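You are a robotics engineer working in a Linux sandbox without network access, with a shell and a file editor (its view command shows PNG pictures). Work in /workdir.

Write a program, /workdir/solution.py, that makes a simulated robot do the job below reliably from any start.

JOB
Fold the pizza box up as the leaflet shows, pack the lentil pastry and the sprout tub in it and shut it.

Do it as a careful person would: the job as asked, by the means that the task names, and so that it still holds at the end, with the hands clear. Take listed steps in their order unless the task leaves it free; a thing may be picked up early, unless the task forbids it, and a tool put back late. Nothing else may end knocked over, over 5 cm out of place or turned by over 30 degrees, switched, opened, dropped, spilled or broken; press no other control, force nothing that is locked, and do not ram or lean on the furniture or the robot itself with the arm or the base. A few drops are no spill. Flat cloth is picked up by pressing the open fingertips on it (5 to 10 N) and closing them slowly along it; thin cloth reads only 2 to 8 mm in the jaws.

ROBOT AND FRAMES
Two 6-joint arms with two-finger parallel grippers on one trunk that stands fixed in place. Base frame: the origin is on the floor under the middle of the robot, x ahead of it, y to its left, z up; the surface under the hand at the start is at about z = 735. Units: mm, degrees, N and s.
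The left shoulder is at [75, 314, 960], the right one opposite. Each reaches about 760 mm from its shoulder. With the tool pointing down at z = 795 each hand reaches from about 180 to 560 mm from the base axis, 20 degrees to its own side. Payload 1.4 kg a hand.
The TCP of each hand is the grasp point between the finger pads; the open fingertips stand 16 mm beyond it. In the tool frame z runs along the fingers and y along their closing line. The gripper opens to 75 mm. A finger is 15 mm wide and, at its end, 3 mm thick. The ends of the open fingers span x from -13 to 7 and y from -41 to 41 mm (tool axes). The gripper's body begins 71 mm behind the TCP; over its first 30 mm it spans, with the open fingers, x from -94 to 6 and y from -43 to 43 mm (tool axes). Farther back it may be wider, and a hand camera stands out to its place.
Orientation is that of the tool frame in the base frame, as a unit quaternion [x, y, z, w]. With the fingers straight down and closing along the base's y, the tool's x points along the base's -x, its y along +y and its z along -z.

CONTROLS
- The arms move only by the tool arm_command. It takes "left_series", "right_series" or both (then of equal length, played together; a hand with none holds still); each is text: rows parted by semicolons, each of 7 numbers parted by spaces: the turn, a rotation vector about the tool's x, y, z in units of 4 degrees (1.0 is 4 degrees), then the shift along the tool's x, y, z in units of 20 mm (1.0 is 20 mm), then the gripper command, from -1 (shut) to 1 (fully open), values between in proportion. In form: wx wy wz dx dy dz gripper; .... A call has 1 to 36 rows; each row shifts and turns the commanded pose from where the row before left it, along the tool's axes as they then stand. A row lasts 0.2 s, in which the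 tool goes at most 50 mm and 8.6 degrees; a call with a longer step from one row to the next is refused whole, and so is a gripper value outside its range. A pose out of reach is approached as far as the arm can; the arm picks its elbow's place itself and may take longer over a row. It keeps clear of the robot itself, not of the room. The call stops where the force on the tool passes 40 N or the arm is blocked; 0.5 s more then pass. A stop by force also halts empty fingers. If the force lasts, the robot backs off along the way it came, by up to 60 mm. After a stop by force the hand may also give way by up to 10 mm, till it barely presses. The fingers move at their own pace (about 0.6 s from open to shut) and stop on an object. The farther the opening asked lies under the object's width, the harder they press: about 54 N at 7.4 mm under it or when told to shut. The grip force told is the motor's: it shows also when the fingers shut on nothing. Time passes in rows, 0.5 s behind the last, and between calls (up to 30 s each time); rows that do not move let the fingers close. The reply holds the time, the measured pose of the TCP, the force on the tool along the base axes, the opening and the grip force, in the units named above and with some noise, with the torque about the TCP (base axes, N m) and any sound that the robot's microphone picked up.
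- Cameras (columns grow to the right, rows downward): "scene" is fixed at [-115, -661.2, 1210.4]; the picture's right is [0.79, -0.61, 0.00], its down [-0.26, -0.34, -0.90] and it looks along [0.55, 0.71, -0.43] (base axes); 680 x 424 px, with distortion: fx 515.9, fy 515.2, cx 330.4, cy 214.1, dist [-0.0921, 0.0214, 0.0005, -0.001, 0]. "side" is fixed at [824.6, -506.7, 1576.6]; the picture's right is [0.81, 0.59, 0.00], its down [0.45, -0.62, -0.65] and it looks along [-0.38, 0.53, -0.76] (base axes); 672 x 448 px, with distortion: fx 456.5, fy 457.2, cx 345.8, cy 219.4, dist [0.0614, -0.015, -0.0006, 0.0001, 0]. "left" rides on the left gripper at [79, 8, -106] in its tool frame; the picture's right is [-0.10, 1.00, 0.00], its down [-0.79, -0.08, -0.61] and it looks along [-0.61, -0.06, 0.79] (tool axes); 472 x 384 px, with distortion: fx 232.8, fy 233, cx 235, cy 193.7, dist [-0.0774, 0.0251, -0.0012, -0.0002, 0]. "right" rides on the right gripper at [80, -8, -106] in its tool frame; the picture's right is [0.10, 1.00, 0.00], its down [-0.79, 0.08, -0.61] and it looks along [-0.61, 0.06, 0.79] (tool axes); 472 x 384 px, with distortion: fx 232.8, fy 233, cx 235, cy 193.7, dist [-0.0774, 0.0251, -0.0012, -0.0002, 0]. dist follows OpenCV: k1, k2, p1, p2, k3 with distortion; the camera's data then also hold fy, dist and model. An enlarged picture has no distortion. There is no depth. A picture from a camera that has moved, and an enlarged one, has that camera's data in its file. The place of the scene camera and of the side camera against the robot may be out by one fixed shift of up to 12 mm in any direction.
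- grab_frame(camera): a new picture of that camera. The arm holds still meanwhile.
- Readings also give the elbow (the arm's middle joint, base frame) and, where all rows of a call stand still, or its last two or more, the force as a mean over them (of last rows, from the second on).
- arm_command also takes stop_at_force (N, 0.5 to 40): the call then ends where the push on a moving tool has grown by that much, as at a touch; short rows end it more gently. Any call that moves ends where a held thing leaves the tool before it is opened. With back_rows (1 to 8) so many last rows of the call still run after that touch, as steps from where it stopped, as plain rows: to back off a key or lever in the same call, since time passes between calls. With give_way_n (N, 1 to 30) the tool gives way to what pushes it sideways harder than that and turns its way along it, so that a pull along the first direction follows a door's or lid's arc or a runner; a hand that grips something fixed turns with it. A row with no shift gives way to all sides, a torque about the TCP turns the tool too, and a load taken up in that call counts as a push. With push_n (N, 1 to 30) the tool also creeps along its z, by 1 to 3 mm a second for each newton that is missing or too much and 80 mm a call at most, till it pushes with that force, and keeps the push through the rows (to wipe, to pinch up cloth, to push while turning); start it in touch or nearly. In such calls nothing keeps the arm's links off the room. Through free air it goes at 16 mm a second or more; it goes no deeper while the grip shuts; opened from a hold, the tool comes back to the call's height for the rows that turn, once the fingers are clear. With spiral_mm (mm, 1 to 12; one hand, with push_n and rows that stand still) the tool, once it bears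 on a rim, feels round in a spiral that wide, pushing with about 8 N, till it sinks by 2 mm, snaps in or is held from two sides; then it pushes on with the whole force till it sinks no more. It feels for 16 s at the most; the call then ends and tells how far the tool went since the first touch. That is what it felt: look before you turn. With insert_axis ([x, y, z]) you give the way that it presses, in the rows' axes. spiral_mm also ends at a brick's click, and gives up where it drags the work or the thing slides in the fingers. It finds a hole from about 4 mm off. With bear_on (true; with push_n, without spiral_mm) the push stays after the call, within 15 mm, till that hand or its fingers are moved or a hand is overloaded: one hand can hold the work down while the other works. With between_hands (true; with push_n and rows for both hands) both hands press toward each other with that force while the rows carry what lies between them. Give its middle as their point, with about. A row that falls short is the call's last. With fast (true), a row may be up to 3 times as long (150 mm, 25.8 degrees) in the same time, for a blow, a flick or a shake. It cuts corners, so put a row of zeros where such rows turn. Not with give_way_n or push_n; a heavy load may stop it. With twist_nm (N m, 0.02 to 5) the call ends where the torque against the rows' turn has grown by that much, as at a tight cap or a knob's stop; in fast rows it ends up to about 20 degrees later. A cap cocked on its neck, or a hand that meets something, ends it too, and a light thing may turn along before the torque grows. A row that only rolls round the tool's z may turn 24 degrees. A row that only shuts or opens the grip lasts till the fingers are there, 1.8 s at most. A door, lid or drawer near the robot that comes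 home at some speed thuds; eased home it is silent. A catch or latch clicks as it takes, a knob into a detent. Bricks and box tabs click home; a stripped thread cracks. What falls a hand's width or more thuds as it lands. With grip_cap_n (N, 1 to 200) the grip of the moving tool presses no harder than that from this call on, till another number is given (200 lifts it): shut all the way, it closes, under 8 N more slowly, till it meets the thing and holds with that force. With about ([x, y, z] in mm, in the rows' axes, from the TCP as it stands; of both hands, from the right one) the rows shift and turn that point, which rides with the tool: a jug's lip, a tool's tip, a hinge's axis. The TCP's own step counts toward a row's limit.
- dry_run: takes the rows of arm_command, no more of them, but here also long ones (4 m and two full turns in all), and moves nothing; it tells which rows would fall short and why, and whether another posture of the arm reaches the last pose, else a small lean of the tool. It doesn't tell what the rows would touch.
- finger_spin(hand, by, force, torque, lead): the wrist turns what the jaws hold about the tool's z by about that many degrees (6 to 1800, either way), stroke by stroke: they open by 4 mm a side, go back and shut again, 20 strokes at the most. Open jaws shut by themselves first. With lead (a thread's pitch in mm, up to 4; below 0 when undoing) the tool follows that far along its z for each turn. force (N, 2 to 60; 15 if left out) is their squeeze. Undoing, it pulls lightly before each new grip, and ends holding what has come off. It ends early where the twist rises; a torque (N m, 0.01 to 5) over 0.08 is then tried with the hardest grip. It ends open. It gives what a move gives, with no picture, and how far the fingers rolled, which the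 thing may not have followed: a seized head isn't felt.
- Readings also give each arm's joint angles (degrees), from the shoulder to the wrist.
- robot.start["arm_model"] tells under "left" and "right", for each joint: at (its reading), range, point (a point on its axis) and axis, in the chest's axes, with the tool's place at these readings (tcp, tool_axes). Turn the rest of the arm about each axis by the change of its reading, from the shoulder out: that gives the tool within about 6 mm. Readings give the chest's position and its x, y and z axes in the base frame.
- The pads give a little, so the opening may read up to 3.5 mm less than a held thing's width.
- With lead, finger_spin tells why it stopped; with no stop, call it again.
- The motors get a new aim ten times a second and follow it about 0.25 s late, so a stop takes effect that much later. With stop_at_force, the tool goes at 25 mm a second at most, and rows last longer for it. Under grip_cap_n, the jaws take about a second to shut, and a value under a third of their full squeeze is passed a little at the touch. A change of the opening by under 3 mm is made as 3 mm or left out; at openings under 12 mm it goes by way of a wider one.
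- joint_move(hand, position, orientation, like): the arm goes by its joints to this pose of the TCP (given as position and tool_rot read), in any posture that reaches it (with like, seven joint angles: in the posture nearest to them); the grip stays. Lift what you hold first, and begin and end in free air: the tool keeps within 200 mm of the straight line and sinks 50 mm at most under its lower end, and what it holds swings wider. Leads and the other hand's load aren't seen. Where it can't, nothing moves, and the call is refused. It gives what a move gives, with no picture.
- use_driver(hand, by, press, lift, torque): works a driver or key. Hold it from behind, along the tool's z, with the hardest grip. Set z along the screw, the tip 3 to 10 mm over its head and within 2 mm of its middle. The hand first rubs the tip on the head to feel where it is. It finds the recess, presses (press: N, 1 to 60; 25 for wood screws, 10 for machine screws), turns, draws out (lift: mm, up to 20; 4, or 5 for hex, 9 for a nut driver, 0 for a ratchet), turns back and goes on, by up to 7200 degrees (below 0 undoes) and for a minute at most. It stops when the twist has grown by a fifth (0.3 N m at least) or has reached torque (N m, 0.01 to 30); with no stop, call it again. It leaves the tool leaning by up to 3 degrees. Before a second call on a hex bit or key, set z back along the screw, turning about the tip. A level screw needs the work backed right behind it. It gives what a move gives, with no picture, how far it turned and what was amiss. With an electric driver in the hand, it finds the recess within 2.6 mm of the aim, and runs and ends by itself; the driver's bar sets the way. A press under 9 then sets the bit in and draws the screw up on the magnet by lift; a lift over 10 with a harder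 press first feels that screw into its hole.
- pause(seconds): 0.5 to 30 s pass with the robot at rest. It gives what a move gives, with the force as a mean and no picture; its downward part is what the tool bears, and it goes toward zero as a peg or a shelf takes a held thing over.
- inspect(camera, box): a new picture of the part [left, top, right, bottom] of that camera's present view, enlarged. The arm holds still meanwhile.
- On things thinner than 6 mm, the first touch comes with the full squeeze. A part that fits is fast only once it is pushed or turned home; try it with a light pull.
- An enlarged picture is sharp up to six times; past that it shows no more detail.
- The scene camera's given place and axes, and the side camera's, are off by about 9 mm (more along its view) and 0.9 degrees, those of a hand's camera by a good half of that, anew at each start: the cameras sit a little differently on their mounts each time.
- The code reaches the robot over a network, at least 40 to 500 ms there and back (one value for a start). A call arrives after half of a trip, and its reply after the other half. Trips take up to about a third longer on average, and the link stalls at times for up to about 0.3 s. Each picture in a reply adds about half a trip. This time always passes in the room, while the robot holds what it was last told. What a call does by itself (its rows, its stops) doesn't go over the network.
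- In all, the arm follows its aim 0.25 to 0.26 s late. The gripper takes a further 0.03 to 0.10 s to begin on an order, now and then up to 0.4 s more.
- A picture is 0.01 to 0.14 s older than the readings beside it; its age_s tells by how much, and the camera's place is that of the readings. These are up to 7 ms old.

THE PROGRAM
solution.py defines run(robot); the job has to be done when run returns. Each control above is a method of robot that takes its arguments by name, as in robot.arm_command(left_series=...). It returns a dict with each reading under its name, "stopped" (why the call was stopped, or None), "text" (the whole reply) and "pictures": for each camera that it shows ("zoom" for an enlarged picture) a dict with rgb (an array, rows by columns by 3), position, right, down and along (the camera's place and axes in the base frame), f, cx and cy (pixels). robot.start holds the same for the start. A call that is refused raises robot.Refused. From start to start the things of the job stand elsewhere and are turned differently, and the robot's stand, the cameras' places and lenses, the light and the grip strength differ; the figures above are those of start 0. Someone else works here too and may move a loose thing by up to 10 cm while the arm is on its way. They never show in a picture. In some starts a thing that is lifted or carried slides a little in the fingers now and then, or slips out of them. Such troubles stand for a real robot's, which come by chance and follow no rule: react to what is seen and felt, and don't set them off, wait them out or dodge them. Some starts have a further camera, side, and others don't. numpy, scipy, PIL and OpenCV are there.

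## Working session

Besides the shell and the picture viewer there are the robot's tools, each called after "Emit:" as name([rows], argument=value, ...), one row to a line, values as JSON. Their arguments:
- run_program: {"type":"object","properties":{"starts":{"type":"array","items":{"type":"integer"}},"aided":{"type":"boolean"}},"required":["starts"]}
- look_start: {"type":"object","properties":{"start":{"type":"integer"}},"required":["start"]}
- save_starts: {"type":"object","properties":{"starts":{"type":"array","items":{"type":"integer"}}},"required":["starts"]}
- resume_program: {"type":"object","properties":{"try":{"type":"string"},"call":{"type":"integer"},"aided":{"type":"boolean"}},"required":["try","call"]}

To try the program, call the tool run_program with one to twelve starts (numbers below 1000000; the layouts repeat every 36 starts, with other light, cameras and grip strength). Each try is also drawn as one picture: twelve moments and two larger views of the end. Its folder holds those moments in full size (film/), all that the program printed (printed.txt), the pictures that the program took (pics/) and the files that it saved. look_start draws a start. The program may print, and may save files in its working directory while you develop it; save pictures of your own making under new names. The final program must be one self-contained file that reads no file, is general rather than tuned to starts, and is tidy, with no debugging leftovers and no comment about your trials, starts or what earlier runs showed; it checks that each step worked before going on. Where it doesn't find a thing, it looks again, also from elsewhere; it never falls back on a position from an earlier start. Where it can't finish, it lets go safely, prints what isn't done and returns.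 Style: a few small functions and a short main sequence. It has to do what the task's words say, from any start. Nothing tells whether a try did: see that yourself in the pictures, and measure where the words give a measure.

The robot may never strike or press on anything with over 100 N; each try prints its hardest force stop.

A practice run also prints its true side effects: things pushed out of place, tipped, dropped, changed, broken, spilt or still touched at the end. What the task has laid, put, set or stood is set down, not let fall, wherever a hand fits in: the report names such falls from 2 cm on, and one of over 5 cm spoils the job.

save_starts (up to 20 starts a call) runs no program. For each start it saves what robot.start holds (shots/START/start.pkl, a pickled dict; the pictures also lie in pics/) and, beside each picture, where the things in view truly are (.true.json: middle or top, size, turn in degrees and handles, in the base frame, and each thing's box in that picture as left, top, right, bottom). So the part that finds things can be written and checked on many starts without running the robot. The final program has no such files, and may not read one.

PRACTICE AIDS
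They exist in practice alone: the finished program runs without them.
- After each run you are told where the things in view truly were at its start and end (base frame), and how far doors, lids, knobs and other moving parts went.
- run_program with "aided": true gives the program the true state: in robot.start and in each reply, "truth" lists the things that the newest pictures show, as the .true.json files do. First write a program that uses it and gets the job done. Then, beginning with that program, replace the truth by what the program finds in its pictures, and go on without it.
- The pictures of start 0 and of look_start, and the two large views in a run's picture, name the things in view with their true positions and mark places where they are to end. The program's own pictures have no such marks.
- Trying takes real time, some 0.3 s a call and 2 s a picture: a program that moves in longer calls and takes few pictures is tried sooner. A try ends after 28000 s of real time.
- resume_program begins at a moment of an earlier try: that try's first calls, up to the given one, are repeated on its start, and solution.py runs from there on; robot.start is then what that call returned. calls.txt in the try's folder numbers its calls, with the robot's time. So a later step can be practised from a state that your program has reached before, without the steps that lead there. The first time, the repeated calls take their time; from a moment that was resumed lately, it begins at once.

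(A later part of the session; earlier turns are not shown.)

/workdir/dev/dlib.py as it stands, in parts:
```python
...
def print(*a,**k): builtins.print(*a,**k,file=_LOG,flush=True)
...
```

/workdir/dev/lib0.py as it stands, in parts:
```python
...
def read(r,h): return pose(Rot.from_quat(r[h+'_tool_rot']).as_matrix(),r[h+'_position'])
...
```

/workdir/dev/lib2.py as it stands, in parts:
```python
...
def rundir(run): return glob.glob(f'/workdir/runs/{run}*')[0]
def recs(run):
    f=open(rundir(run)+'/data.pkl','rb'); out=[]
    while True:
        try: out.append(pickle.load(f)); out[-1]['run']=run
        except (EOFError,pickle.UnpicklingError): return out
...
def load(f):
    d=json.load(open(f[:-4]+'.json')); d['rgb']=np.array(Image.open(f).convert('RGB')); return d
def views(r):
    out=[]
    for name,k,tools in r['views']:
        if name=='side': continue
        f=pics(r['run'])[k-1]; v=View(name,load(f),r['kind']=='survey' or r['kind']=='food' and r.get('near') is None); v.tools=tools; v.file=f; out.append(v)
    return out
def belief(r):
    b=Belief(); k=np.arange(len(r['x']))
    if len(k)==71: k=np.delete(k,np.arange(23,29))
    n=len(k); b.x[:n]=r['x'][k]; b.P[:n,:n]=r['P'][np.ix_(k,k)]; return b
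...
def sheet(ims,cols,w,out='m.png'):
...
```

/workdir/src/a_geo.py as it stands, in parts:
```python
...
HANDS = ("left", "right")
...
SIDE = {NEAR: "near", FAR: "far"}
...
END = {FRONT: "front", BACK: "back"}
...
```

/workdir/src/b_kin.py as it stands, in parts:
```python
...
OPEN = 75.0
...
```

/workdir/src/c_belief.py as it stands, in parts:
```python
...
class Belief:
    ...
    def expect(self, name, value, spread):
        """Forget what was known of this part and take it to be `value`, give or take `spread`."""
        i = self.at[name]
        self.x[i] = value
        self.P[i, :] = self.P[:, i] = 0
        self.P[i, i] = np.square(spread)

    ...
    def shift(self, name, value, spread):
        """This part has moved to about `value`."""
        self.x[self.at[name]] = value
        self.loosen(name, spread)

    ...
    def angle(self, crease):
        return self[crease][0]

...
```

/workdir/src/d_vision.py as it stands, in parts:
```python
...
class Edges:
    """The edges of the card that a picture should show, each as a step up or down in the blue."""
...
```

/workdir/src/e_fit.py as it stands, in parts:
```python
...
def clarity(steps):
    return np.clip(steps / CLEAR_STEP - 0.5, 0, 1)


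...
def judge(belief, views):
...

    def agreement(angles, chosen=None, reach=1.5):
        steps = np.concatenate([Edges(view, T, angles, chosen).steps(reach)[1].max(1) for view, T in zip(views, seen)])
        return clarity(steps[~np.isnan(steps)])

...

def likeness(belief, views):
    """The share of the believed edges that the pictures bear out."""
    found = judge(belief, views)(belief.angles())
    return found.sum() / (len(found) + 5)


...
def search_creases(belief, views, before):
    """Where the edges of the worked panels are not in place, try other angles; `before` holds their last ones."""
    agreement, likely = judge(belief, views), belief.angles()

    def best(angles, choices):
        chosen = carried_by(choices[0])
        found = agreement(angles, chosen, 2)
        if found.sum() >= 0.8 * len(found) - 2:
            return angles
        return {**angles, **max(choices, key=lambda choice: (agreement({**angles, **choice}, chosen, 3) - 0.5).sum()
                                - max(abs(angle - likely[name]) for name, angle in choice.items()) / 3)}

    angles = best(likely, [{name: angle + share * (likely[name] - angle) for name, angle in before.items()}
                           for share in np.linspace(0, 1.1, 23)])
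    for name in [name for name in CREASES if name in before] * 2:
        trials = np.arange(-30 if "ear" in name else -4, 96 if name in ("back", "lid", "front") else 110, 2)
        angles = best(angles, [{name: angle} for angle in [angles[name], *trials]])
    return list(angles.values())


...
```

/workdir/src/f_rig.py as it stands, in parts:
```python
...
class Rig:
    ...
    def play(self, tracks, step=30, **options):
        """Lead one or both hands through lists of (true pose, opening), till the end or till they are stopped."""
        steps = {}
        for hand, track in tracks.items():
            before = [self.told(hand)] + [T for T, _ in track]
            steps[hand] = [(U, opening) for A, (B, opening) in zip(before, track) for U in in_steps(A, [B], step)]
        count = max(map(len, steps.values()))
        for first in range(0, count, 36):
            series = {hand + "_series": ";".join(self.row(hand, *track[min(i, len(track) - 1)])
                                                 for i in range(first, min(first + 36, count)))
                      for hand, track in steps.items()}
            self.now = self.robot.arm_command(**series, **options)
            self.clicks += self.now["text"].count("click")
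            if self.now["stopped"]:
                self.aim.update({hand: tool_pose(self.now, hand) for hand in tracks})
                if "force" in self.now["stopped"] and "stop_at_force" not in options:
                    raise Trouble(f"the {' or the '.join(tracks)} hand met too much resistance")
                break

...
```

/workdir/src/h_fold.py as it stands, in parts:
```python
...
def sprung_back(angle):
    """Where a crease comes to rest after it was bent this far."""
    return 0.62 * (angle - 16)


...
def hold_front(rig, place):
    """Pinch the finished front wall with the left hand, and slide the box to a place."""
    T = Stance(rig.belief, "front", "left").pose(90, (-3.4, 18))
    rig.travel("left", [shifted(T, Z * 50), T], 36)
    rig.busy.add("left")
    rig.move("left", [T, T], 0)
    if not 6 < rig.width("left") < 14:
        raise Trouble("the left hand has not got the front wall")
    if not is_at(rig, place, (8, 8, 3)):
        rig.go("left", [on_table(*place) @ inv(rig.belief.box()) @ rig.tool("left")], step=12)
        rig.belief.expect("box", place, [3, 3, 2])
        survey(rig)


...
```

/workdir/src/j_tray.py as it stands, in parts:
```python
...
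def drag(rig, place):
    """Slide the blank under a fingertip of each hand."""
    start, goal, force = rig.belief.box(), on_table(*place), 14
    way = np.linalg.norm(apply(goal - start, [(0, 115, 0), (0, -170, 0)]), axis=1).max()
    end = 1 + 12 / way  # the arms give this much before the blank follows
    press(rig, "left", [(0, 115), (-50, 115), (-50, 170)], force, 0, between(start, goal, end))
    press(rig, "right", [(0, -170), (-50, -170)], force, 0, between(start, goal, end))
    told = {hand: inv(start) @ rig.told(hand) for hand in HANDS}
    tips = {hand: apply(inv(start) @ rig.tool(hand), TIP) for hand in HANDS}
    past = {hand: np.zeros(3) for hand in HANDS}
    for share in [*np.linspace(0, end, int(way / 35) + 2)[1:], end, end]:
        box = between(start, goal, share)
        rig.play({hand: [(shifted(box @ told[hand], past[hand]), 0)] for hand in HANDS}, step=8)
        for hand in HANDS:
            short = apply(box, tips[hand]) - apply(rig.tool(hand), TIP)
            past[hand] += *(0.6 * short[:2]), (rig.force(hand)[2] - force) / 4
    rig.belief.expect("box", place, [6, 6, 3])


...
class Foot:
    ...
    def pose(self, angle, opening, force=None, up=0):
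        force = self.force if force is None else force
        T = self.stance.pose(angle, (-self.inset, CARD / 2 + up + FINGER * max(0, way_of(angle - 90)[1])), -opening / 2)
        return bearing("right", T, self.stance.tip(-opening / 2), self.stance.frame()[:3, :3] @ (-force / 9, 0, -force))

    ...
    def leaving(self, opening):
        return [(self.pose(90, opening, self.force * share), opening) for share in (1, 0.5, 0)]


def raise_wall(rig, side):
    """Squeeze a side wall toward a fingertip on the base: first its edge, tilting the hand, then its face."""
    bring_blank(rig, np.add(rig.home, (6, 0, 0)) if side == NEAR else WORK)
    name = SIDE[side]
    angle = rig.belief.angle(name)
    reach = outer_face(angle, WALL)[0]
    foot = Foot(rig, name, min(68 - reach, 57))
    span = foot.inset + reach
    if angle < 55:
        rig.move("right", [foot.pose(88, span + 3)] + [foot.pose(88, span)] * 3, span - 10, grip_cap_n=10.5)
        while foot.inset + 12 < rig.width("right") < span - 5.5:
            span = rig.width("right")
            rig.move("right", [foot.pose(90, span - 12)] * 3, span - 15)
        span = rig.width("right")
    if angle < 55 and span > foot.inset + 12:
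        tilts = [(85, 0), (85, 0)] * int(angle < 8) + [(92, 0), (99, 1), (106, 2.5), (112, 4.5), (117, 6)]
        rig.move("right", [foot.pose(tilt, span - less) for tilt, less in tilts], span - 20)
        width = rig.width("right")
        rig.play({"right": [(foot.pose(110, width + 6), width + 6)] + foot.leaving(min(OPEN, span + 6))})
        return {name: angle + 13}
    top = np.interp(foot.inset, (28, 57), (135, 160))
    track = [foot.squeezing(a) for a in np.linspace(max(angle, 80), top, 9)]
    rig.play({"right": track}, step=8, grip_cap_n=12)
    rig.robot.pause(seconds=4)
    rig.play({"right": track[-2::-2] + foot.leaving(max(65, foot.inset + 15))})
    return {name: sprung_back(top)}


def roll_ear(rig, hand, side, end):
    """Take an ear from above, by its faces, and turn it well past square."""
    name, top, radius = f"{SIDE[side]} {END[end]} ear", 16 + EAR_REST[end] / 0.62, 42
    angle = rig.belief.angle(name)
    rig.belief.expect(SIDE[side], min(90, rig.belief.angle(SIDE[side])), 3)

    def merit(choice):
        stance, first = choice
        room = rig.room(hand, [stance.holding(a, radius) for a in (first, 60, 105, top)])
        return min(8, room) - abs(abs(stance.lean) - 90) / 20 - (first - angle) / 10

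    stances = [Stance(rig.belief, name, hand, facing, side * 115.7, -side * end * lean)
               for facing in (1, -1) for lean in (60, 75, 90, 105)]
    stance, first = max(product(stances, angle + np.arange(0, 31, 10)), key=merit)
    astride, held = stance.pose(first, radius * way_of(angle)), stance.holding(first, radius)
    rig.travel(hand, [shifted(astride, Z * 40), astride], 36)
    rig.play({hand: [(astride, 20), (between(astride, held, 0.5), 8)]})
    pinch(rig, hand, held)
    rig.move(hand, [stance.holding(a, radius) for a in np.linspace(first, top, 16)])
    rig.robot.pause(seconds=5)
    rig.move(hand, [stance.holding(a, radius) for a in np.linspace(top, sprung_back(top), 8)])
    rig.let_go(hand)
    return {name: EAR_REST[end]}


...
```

View /workdir/dev/m.png

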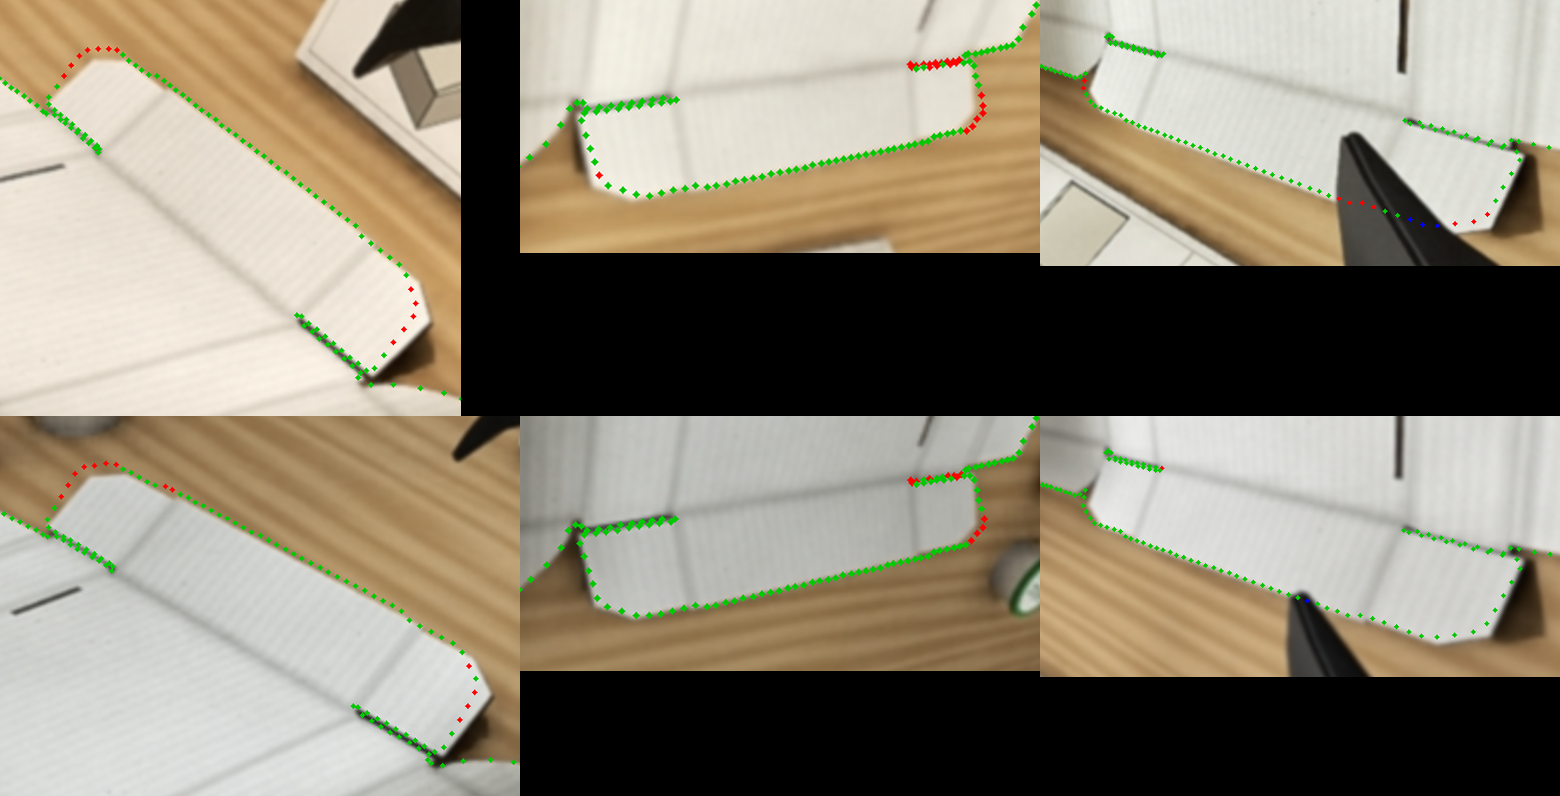

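```bash
cd /workdir; python3 - <<'E'
s=open('src/e_fit.py').read()
a=s.index('    def agreement('); b=s.index('def likeness')
s=s[:a]+'''    def agreement(angles, chosen=None):
        found = []
        for view, T in zip(views, seen):
            offsets, steps = Edges(view, T, angles, chosen).steps(4)
            found.append((clarity(steps) * (1 - np.abs(offsets) / 5)).max(1))
        found = np.concatenate(found)
        return found[~np.isnan(found)]

    return agreement


'''+s[b:]
s=s.replace('''        found = agreement(angles, chosen, 2)
        if found.sum() >= 0.8 * len(found) - 2:
            return angles
''','').replace("(agreement({**angles, **choice}, chosen, 3) - 0.5).sum()","(agreement({**angles, **choice}, chosen) - 0.5).sum()")
s=s.replace('''"""Where the edges of the worked panels are not in place, try other angles; `before` holds their last ones."""''','''"""The angles that suit the pictures best, of the creases that were worked since they stood as `before`."""''')
s=s.replace("    angles = best(likely, [","    angles = likely\n    if len(before) > 1:\n        angles = best(likely, [").replace("                           for share in np.linspace(0, 1.1, 23)])","                               for share in np.linspace(0, 1.1, 23)])")
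s=s.replace("if name in before] * 2:","if name in before] * min(2, len(before)):")
open('src/e_fit.py','w').write(s)
E
cd dev; time python3 replay.py | cut -c1-1100; cd ..; grep -n "raise_wall 1" runs/068_start14/spy.txt | awk '{print $1}' | sed -n '1p;$p'; grep "raise_wall 1" runs/068_start14/spy.txt | grep -A3 "10.5" | sed "s/arm_command//; s/_series//g; s/'//g; s/\[\]$//; s/, /,/g; s/: /:/g; s/raise_wall 1//" | tail -42 | head -24 | cut -c1-110
```

```text
068_start7 23s rms [0.9 1.  0.2 0.6 1.1 0.1]
  cal 0.95 | cal 0.94 | park 0.94 | cal 0.85 | cal 0.93 | park 0.92
068_start13 54s rms [1.7 2.3 0.2 0.7 1.7 0.1]
  cal 0.84 | cal 0.94 | park 0.97 | cal 0.69 | cal 0.81 | park 0.87 | 26 rai_wal-1 q0.95 [-10,2,-1][-0,0,-0]  | 30 draag q0.94  near 42/59 | 31 draag q0.95  near 42/59 | 71 shuut q0.85 [2,5,-0][-0,4,0] NW 78/90 FW 86/91 | 73 shuut q0.89 [-3,10,-1][-0,5,0] 
068_start14 29s rms [0.5 0.7 0.1 0.6 0.5 0.2]
  cal 0.89 | cal 0.87 | park 0.94 | cal 0.89 | cal 0.90 | park 0.95
068_start27 30s rms [1.1 0.7 0.4 0.6 0.7 0.2]
  cal 0.89 | cal 0.86 | park 0.79 | cal 0.79 | cal 0.91 | park 0.64
068_start31 50s rms [2.7 3.3 0.5 0.6 1.  0.1]
  cal 0.82 | cal 0.96 | park 0.93 | cal 0.59 | cal 0.94 | park 0.88 | 64 shuut q0.92  flap 76/88 | 65 shuut q0.81  flap 76/88 | 69 shuut q0.76 [-10,11,-2][1,-0,-0]  | 70 shuut q0.87 [-16,20,-3][1,2,-0] 
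068_start9 25s rms [1.4 1.  0.2 2.9 1.6 0.2]
  cal 0.88 | cal 0.94 | park 0.97 | cal 0.89 | cal 0.94 | park 0.95
303:303
564:564
337   {right:5} 504.7 [(r,[485.8,-96.6,755.2],[-7.5,-3.2,1.9],74.8)] 
338   {right:6,grip_cap_n:200} 506.5 [(r,[485.0,-96.0,813.0],[6.2,2.8,-0.4],74.8)] 
--
353   {right:4,grip_cap_n:10.5} 527.5 [(r,[475.5,-77.7,749.1],[4.0,1.7,24.6],69.0)] 
354   {right:5} 529.2 [(r,[457.9,-79.5,758.9],[-2.2,-0.3,25.6],57.0)] 
355   {right:5} 530.9 [(r,[481.8,-78.3,755.8],[2.0,2.4,0.3],75.0)] 
356   {right:6,grip_cap_n:200} 533.0 [(r,[481.6,-77.9,815.1],[-7.1,-4.9,0.1],75.0)] 
--
369   {right:4,grip_cap_n:10.5} 552.4 [(r,[474.5,-78.2,749.2],[1.0,1.1,23.5],69.0)] 
370   {right:5} 554.4 [(r,[454.6,-79.8,757.8],[-1.0,-1.1,24.2],49.9)] 
371   {right:5} 556.2 [(r,[480.6,-78.5,755.4],[-6.2,-4.5,1.1],75.0)] 
372   {right:6,grip_cap_n:200} 558.1 [(r,[480.3,-79.2,812.3],[0.6,0.2,-1.6],75.0)] 
--
387   {right:4,grip_cap_n:10.5} 579.2 [(r,[470.1,-77.2,749.8],[-1.0,-0.6,26.1],63.7)] 
388   {right:5} 580.9 [(r,[449.6,-80.3,756.2],[-1.7,-1.1,24.7],43.2)] 
389   {right:5} 582.6 [(r,[480.1,-79.1,756.4],[-5.4,-3.1,1.7],69.7)] 
390   {right:6,grip_cap_n:200} 584.4 [(r,[478.7,-79.5,813.5],[1.1,1.3,-1.6],69.7)] 
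--
405   {right:4,grip_cap_n:10.5} 605.5 [(r,[473.9,-77.6,749.5],[2.2,2.0,23.1],63.2)] 
406   {right:5} 607.1 [(r,[453.8,-80.4,756.3],[-0.5,0.7,23.3],43.2)] 
407   {right:5} 608.8 [(r,[480.9,-78.9,756.8],[-6.6,-4.5,0.9],69.7)] 
408   {right:6,grip_cap_n:200} 610.7 [(r,[480.9,-79.2,814.4],[1.2,-0.4,-0.6],69.7)] 
--
421   {right:4,grip_cap_n:10.5} 629.9 [(r,[469.6,-78.0,750.0],[-0.6,-1.8,24.4],62.6)] 
real	1m54.147s
user	3m37.069s
sys	0m2.088s
```

```bash
cd /workdir; python3 - <<'E'
s=open('src/j_tray.py').read()
s=s.replace('''        rig.play({"right": [(foot.pose(110, width + 6), width + 6)] + foot.leaving(min(OPEN, span + 6))})
        return {name: angle + 13}
''','''        if width > span - 17:
            rig.play({"right": [(foot.pose(110, width + 6), width + 6)] + foot.leaving(min(OPEN, span + 6))})
            return {name: angle + max(4, 13 - angle / 5)}
''')
s=s.replace('''    return {name: sprung_back(top)}


def roll_ear''','''    return {name: sprung_back(top), **{f"{name} {end} ear": -8 for end in END.values()}}


def roll_ear''')
s=s.replace('rig.belief.expect("box", place, [6, 6, 3])','rig.belief.shift("box", place, [4, 4, 2])')
s=s.replace('''    rig.belief.expect(SIDE[side], min(90, rig.belief.angle(SIDE[side])), 3)
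''','')
open('src/j_tray.py','w').write(s)
s=open('src/h_fold.py').read()
s=s.replace('rig.belief.expect("box", place, [3, 3, 2])','rig.belief.shift("box", place, [3, 3, 2])')
open('src/h_fold.py','w').write(s)
E
cd dev; python3 - <<'E'
from lib2 import *
P=[];T=[]
for n in range(36):
    D={t['name']:t for f in glob.glob(f'/workdir/shots/{n}/pics/*.true.json') for t in json.load(open(f))['things']}
    P.append(D['lentil pastry']['centre']+D['lentil pastry']['size']); T.append(D['sprout tub']['centre']+D['sprout tub']['size'])
print(np.min(P,0),np.max(P,0),np.min(T,0),np.max(T,0))
ims=[]
for run in ('068_start7','068_start13','068_start27','068_start9'):
    F=[r for r in recs(run) if r['kind']=='food']; nr=[r for r in F if r['near'] is not None]
    ims+=[views(r)[0].rgb for r in (nr[0],nr[-1])]+[load(rundir(run)+f'/pics/000_{h}.png')['rgb'] for h in HANDS]
sheet(ims,4,400)
E
```

```text
[269.  34. 749. 116.  44.  29.] [459. 288. 749. 116.  44.  29.] [400.  46. 752.  56.  56.  34.] [601. 264. 752.  56.  56.  34.]
```

View /workdir/dev/m.png

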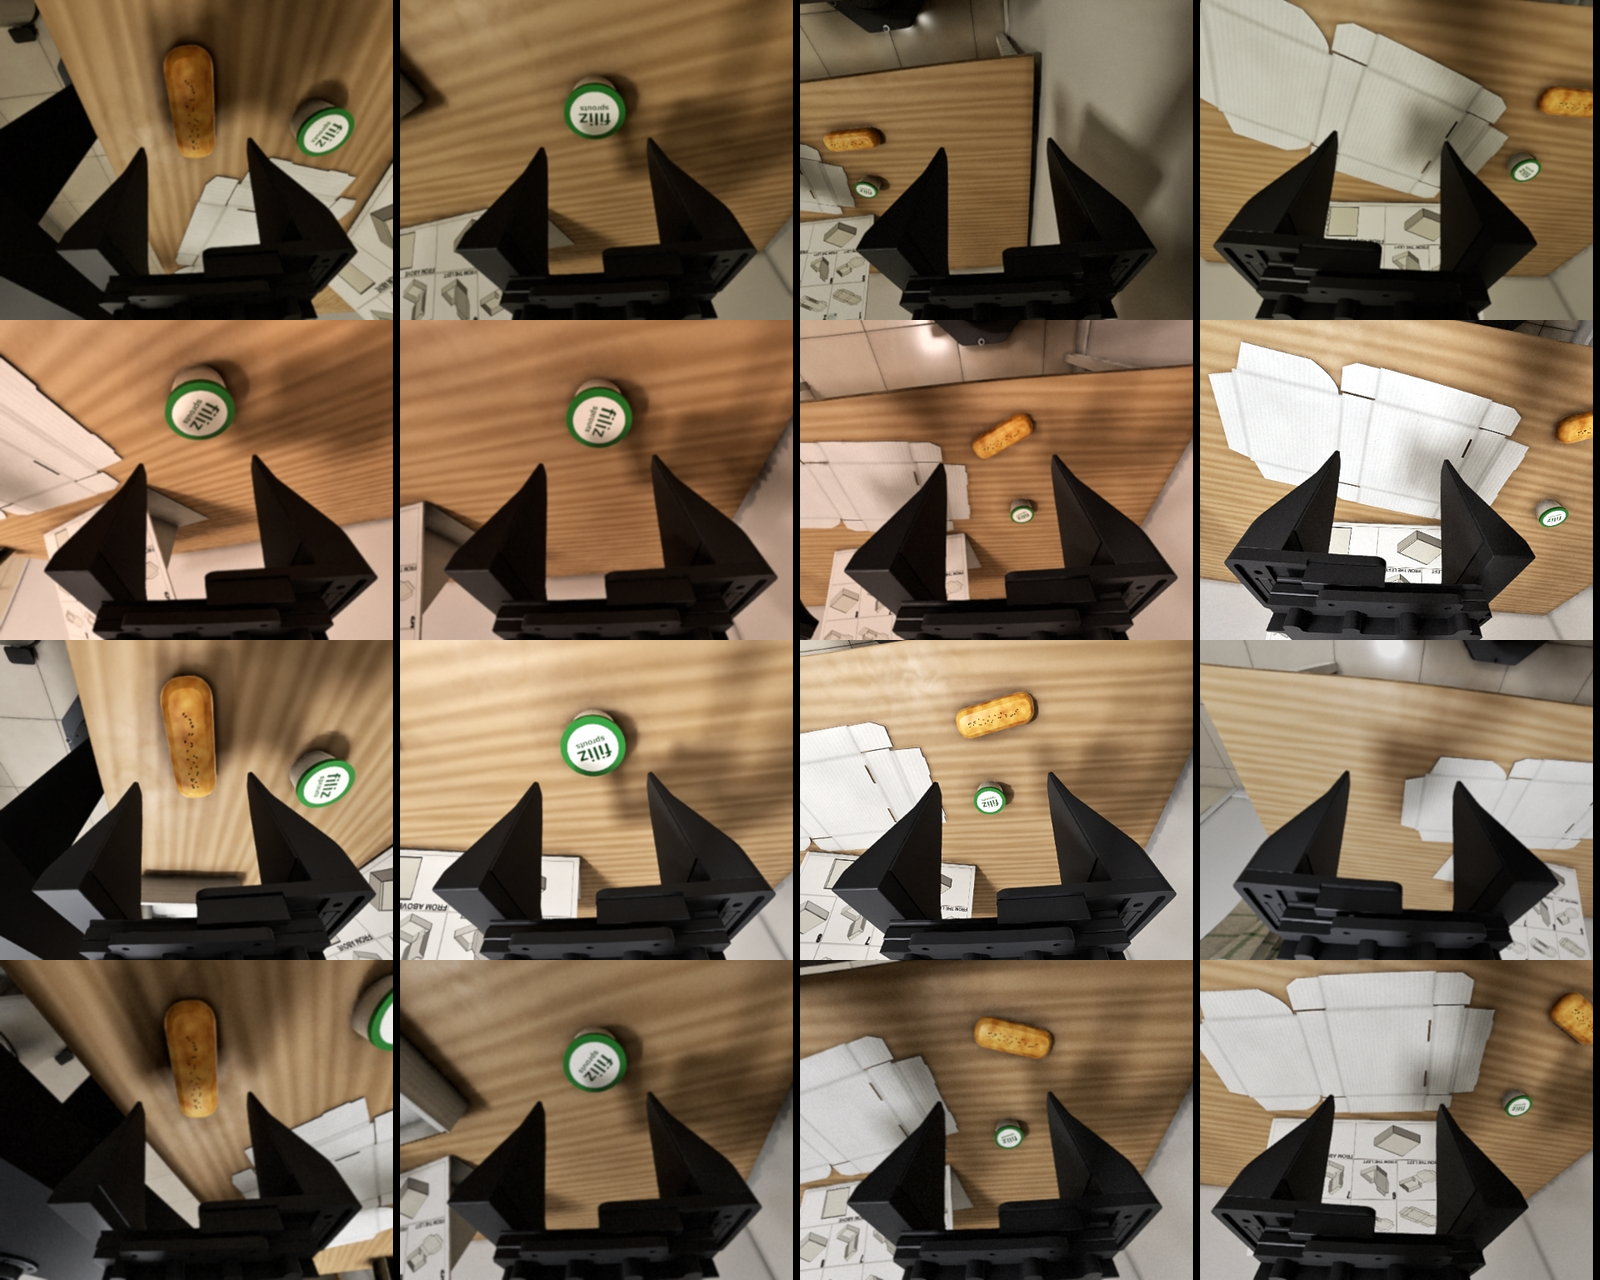

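```bash
cd /workdir; wc -l src/*.py dev/*.py | tail -40; cat src/a_geo.py src/b_kin.py src/c_belief.py
```

```text
    21 dev/lib0.py
     6 dev/lib1.py
    48 dev/lib2.py
    55 dev/mock.py
    10 dev/mont.py
    56 dev/p1.py
    29 dev/p2.py
    15 dev/p3.py
    26 dev/p4.py
    22 dev/p5.py
    72 dev/p6.py
    14 dev/peek.py
    42 dev/pinch.py
    18 dev/probe.py
    29 dev/probefit.py
    51 dev/q1.py
    60 dev/q2.py
    31 dev/q3.py
    39 dev/q4.py
    13 dev/reach1.py
    18 dev/rect.py
    51 dev/replay.py
     5 dev/st.py
     2 dev/state.py
    13 dev/summ.py
    16 dev/t1.py
    38 dev/t2.py
    29 dev/t3.py
    24 dev/t4.py
    15 dev/top.py
    76 dev/v0.py
     8 dev/v1.py
     8 dev/v2.py
    13 dev/v3.py
    11 dev/v4.py
    24 dev/v5.py
     9 dev/w1.py
    13 dev/w2.py
     6 dev/zz.py
  3305 total
import copy
from collections import namedtuple
from contextlib import suppress
from itertools import product

import cv2
import numpy as np
from scipy import ndimage
from scipy.spatial.transform import Rotation

X, Y, Z = np.eye(3)
DOWN = np.diag([-1.0, 1, -1])
TABLE = 735.0
HANDS = ("left", "right")
OTHER = {"left": "right", "right": "left"}


# ---------------------------------------------------------------- geometry

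def unit(v):
    v = np.asarray(v, float)
    return v / np.linalg.norm(v, axis=-1, keepdims=True)


def way_of(degrees):
    return np.array([np.cos(np.radians(degrees)), np.sin(np.radians(degrees))])


def heading_of(v):
    return np.degrees(np.arctan2(v[1], v[0]))


def from_rotvec(degrees):
    return cv2.Rodrigues(np.radians(degrees))[0]


def turn(axis, degrees):
    return from_rotvec(unit(axis) * degrees)


def rotvec(R):
    return np.degrees(Rotation.from_matrix(R).as_rotvec())


def pose(R=np.eye(3), p=(0, 0, 0)):
    T = np.eye(4)
    T[:3, :3], T[:3, 3] = R, p
    return T


def on_table(x, y, yaw):
    return pose(turn(Z, yaw), (x, y, TABLE))


def inv(T):
    return pose(T[:3, :3].T, -T[:3, :3].T @ T[:3, 3])


def apply(T, points):
    return np.asarray(points, float) @ T[:3, :3].T + T[:3, 3]


def about(point, R):
    return pose(R, point - R @ np.asarray(point, float))


# ---------------------------------------------------------------- the blank
# Box frame: origin under the middle of the base, x to the far side wall, y to the front wall.

CARD = 2.8
SIDE_X, END_Y, EAR_Y, WALL = 86.5, 91.5, 88.3, 48.2
WING_X, WING, LID, FLAP = 82.0, 40.0, 173.0, 39.8
NEAR, FAR = -1, 1
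SIDE = {NEAR: "near", FAR: "far"}
FRONT, BACK = 1, -1
END = {FRONT: "front", BACK: "back"}


def blank_panels():
    """name -> parent, a point on its crease, the way it extends from there, its flat outline."""
    def both(half):
        return half + [(-x, y) for x, y in half[::-1]]

    top, lid = END_Y + WALL, -END_Y - WALL
    panels = {
        "base": (None, (0, 0), Y, both([(SIDE_X, -END_Y), (SIDE_X, END_Y)])),
        "front": ("base", (0, END_Y), Y, both([(87.7, END_Y), (87.7, top)])),
        "top": ("front", (0, top), Y, both([(84.3, top), (84.3, 146.4)])),
        "inner": ("top", (0, 146.4), Y, both([(84.3, 146.4), (81.5, 191.7), (66, 191.7), (63.5, 194.3),
                                              (33, 194.3), (30.5, 191.7)])),
        "back": ("base", (0, -END_Y), -Y, both([(87.3, -END_Y), (87.3, lid)])),
        "lid": ("back", (0, lid), -Y, both([(83.3, lid), (83.3, lid - LID)])),
        "flap": ("lid", (0, lid - LID), -Y, both([(77, lid - LID), (65.5, lid - LID - FLAP)])),
    }
    for s, side in SIDE.items():
        def mirrored(outline):
            return [(s * x, y) for x, y in outline]

        edge = SIDE_X + WALL
        panels[side] = ("base", (s * SIDE_X, 0), s * X,
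                        mirrored([(SIDE_X, -EAR_Y), (edge, -EAR_Y), (edge, EAR_Y), (SIDE_X, EAR_Y)]))
        for e, tip in ((FRONT, 147.2), (BACK, 142.7)):
            outline = [(132.7, EAR_Y), (132.7, tip - 20), (122.5, tip), (90.2, tip), (90.2, EAR_Y)]
            panels[f"{side} {END[e]} ear"] = (side, (0, e * EAR_Y), e * Y, mirrored([(x, e * y) for x, y in outline]))
        panels[f"{side} wing"] = ("lid", (s * WING_X, 0), s * X, mirrored([
            (WING_X, -305.5), (122.2, -290.7), (122.2, -189.6), (114.5, -174), (106.5, -161.5), (98.5, -153),
            (89.5, -147.3), (WING_X, -146)]))
    return panels


PANELS = blank_panels()
CREASES = [name for name in PANELS if name != "base"]
HINGES = {name: (np.array([*PANELS[name][1], CARD / 2]), np.cross(PANELS[name][2], Z)) for name in CREASES}


def panel_poses(angles):
    """Where each panel's flat outline goes, in the box frame, when the creases stand at these angles."""
    poses = {"base": np.eye(4)}
    for name, (point, axis) in HINGES.items():
        poses[name] = poses[PANELS[name][0]] @ about(point, from_rotvec(axis * angles[name]))
    return poses


# ---------------------------------------------------------------- the arms' geometry

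LIMITS = np.array([[-148, 173], [-88, 118], [2, 175], [-88, 88], [2, 178], [-118, 118]], float)
UPPER_ARM, FOREARM, WRIST, TCP = 264.0, np.array([-60.0, 0, 245]), 74.0, np.array([44.0, 0, 166.3])
STIFFNESS = np.array([3500, 6200, 6200, 400, 280, 150])  # N mm per degree
OPEN = 75.0
MOUNT = {"left": pose(turn(Z, 95.6) @ turn(X, -37.74), (79.5, 7.8, -107.4)),
         "right": pose(turn(Z, 84.4) @ turn(X, -37.74), (79.5, -7.8, -105.8))}


def arm_base(hand):
    sign = 1 if hand == "right" else -1
    return sign, np.array([60.0, -300 * sign, 960])


def arm_frames(hand, q):
    """The frames of the six joints and of the tool."""
    sign, base = arm_base(hand)
    links = [pose(turn(Z, sign * q[0]), base), pose(turn(Y, q[1]), 20 * X), pose(turn(Y, q[2]), UPPER_ARM * Z),
             pose(turn(Y, q[3]), FOREARM), pose(turn(X, sign * (q[4] - 90)), WRIST * Z),
             pose(turn(Z, sign * q[5])), pose(p=TCP)]
    for i in range(1, len(links)):
        links[i] = links[i - 1] @ links[i]
    return links


def arm_joints(hand, tool):
    """The joint angles for a tool pose, and the room (degrees) left to their limits: below 0 is out of reach."""
    sign, base = arm_base(hand)
    wrist = apply(tool, -TCP) - base
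    heading = heading_of(wrist)
    R = turn(Z, -heading) @ tool[:3, :3]
    pitch, lean, roll = np.arctan2(R[0, 2], R[2, 2]), -np.arcsin(np.clip(R[1, 2], -1, 1)), np.arctan2(R[1, 0], R[1, 1])
    out, up = np.hypot(*wrist[:2]) - 20 - WRIST * np.sin(pitch), wrist[2] - WRIST * np.cos(pitch)
    fore = np.linalg.norm(FOREARM)
    cosine = (out ** 2 + up ** 2 - UPPER_ARM ** 2 - fore ** 2) / (2 * UPPER_ARM * fore)
    bend = np.arccos(np.clip(cosine, -1, 1))
    shoulder = np.arctan2(out, up) - np.arctan2(fore * np.sin(bend), UPPER_ARM + fore * np.cos(bend))
    elbow = bend + np.arctan2(-FOREARM[0], FOREARM[2])
    q = np.degrees([0, shoulder, elbow, pitch % (2 * np.pi) - shoulder - elbow, sign * lean, sign * roll])
    q += [sign * heading, 0, 0, 0, 90, 0]
    stretch = (0.97 - cosine) * 100
    return q, min((q - LIMITS[:, 0]).min(), (LIMITS[:, 1] - q).min(), stretch)


def tool_pose(reply, hand):
    return pose(Rotation.from_quat(reply[hand + "_tool_rot"]).as_matrix(), reply[hand + "_position"])


def bearing(hand, T, point, force):
    """The pose to tell the soft arm so that it stands at T and pushes with this force at that point of the tool."""
    q = arm_joints(hand, T)[0]
    levers = [apply(arm_frames(hand, q + d * 0.01)[-1], point) - apply(T, point) for d in np.eye(6)]
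    return arm_frames(hand, q + np.degrees(np.dot(levers, force) / 0.01) / STIFFNESS)[-1]


# ---------------------------------------------------------------- what is known, and how well

# How far off, in mm and degrees: the scene camera, a hand from one move to the next, and a hand where it waits.
SCENE, SLACK, PARK = (np.repeat(spread, 3) for spread in ((9, 0.8), (1, 0.3), (4, 0.6)))


def nudge(x):
    return pose(from_rotvec(x[3:]), x[:3])


class Belief:
    """A Kalman filter over the box, its creases, the arms' reading errors and the cameras' mounts."""

    def __init__(self):
        spreads = {"box": [30, 30, 10], "creases": [0.05] * len(CREASES), "scene": SCENE}
        for hand in HANDS:
            spreads[hand + " joints"] = [1.2, 1.5, 2, 3, 2, 3]
            spreads[hand + " base"] = [10, 8, 8]
            spreads[hand + " slack"] = SLACK
            spreads[hand + " mount"] = [5, 4, 5, 0.5, 0.5, 0.5]
        spreads.update({hand + " park": PARK for hand in HANDS})
        ends = np.cumsum([len(s) for s in spreads.values()])
        self.at = {name: np.arange(end - len(s), end) for (name, s), end in zip(spreads.items(), ends)}
        self.at.update({name: self.at["creases"][i:i + 1] for i, name in enumerate(CREASES)})
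        self.loose = set()  # the creases that have been worked and are not held by anything
        self.x = np.zeros(ends[-1])
        self.P = np.diag(np.concatenate(list(spreads.values())) ** 2.0)

    def __getitem__(self, name):
        return self.x[self.at[name]]

    def expect(self, name, value, spread):
        """Forget what was known of this part and take it to be `value`, give or take `spread`."""
        i = self.at[name]
        self.x[i] = value
        self.P[i, :] = self.P[:, i] = 0
        self.P[i, i] = np.square(spread)

    def loosen(self, name, spread):
        i = self.at[name]
        self.P[i, i] += np.square(spread)

    def shift(self, name, value, spread):
        """This part has moved to about `value`."""
        self.x[self.at[name]] = value
        self.loosen(name, spread)

    def box(self):
        return on_table(*self["box"])

    def angle(self, crease):
        return self[crease][0]

    def angles(self):
        return dict(zip(CREASES, self["creases"]))

    def corners(self):
        """The corners of all panels in the base frame."""
        poses = panel_poses(self.angles())
        return np.concatenate([apply(self.box() @ poses[name], np.pad(panel[3], ((0, 0), (0, 1))))
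                               for name, panel in PANELS.items()])

    def tool(self, hand, read):
        """Where the tool truly is when it reads like this."""
        q = arm_joints(hand, read)[0]
        T = arm_frames(hand, q + self[hand + " joints"])[-1]
        slack = self[hand + " slack"]
        return pose(from_rotvec(slack[3:]) @ T[:3, :3], T[:3, 3] + self[hand + " base"] + slack[:3])

    def reading(self, hand, tool):
        """What the tool has to read to be truly at this pose, and the room to the joints' limits there."""
        slack = self[hand + " slack"]
        T = pose(from_rotvec(-slack[3:]) @ tool[:3, :3], tool[:3, 3] - self[hand + " base"] - slack[:3])
        q, room = arm_joints(hand, T)
        read = arm_frames(hand, q - self[hand + " joints"])[-1]
        return read, min(room, arm_joints(hand, read)[1])

    def camera(self, view):
        if view.name not in HANDS:
            return view.pose @ nudge(self[view.name])
        at = self.tool(view.name, view.pose @ inv(MOUNT[view.name])) @ self.mount(view.name)
        return at @ nudge(self[view.name + " park"]) if view.parked else at

    def mount(self, hand):
        return MOUNT[hand] @ nudge(self[hand + " mount"])

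    def slopes(self, f, names):
        """The slopes of f() along the named parts of the state."""
        here = f()
        J = np.zeros((len(here), len(self.x)))
        for i in np.concatenate([self.at[name] for name in names]):
            self.x[i] += 0.01
            J[:, i] = (f() - here) / 0.01
            self.x[i] -= 0.01
        return J

    def correct(self, f, names, measured, noise):
        """Take in a measurement of f(), which depends on the named parts of the state."""
        x0 = self.x.copy()
        for _ in range(4):
            J = self.slopes(f, names)
            K = self.P @ J.T @ np.linalg.inv(J @ self.P @ J.T + np.eye(len(J)) * noise ** 2)
            self.x = x0 + K @ (measured - f() + J @ (self.x - x0))
        P = self.P - K @ J @ self.P
        self.P = (P + P.T) / 2
```

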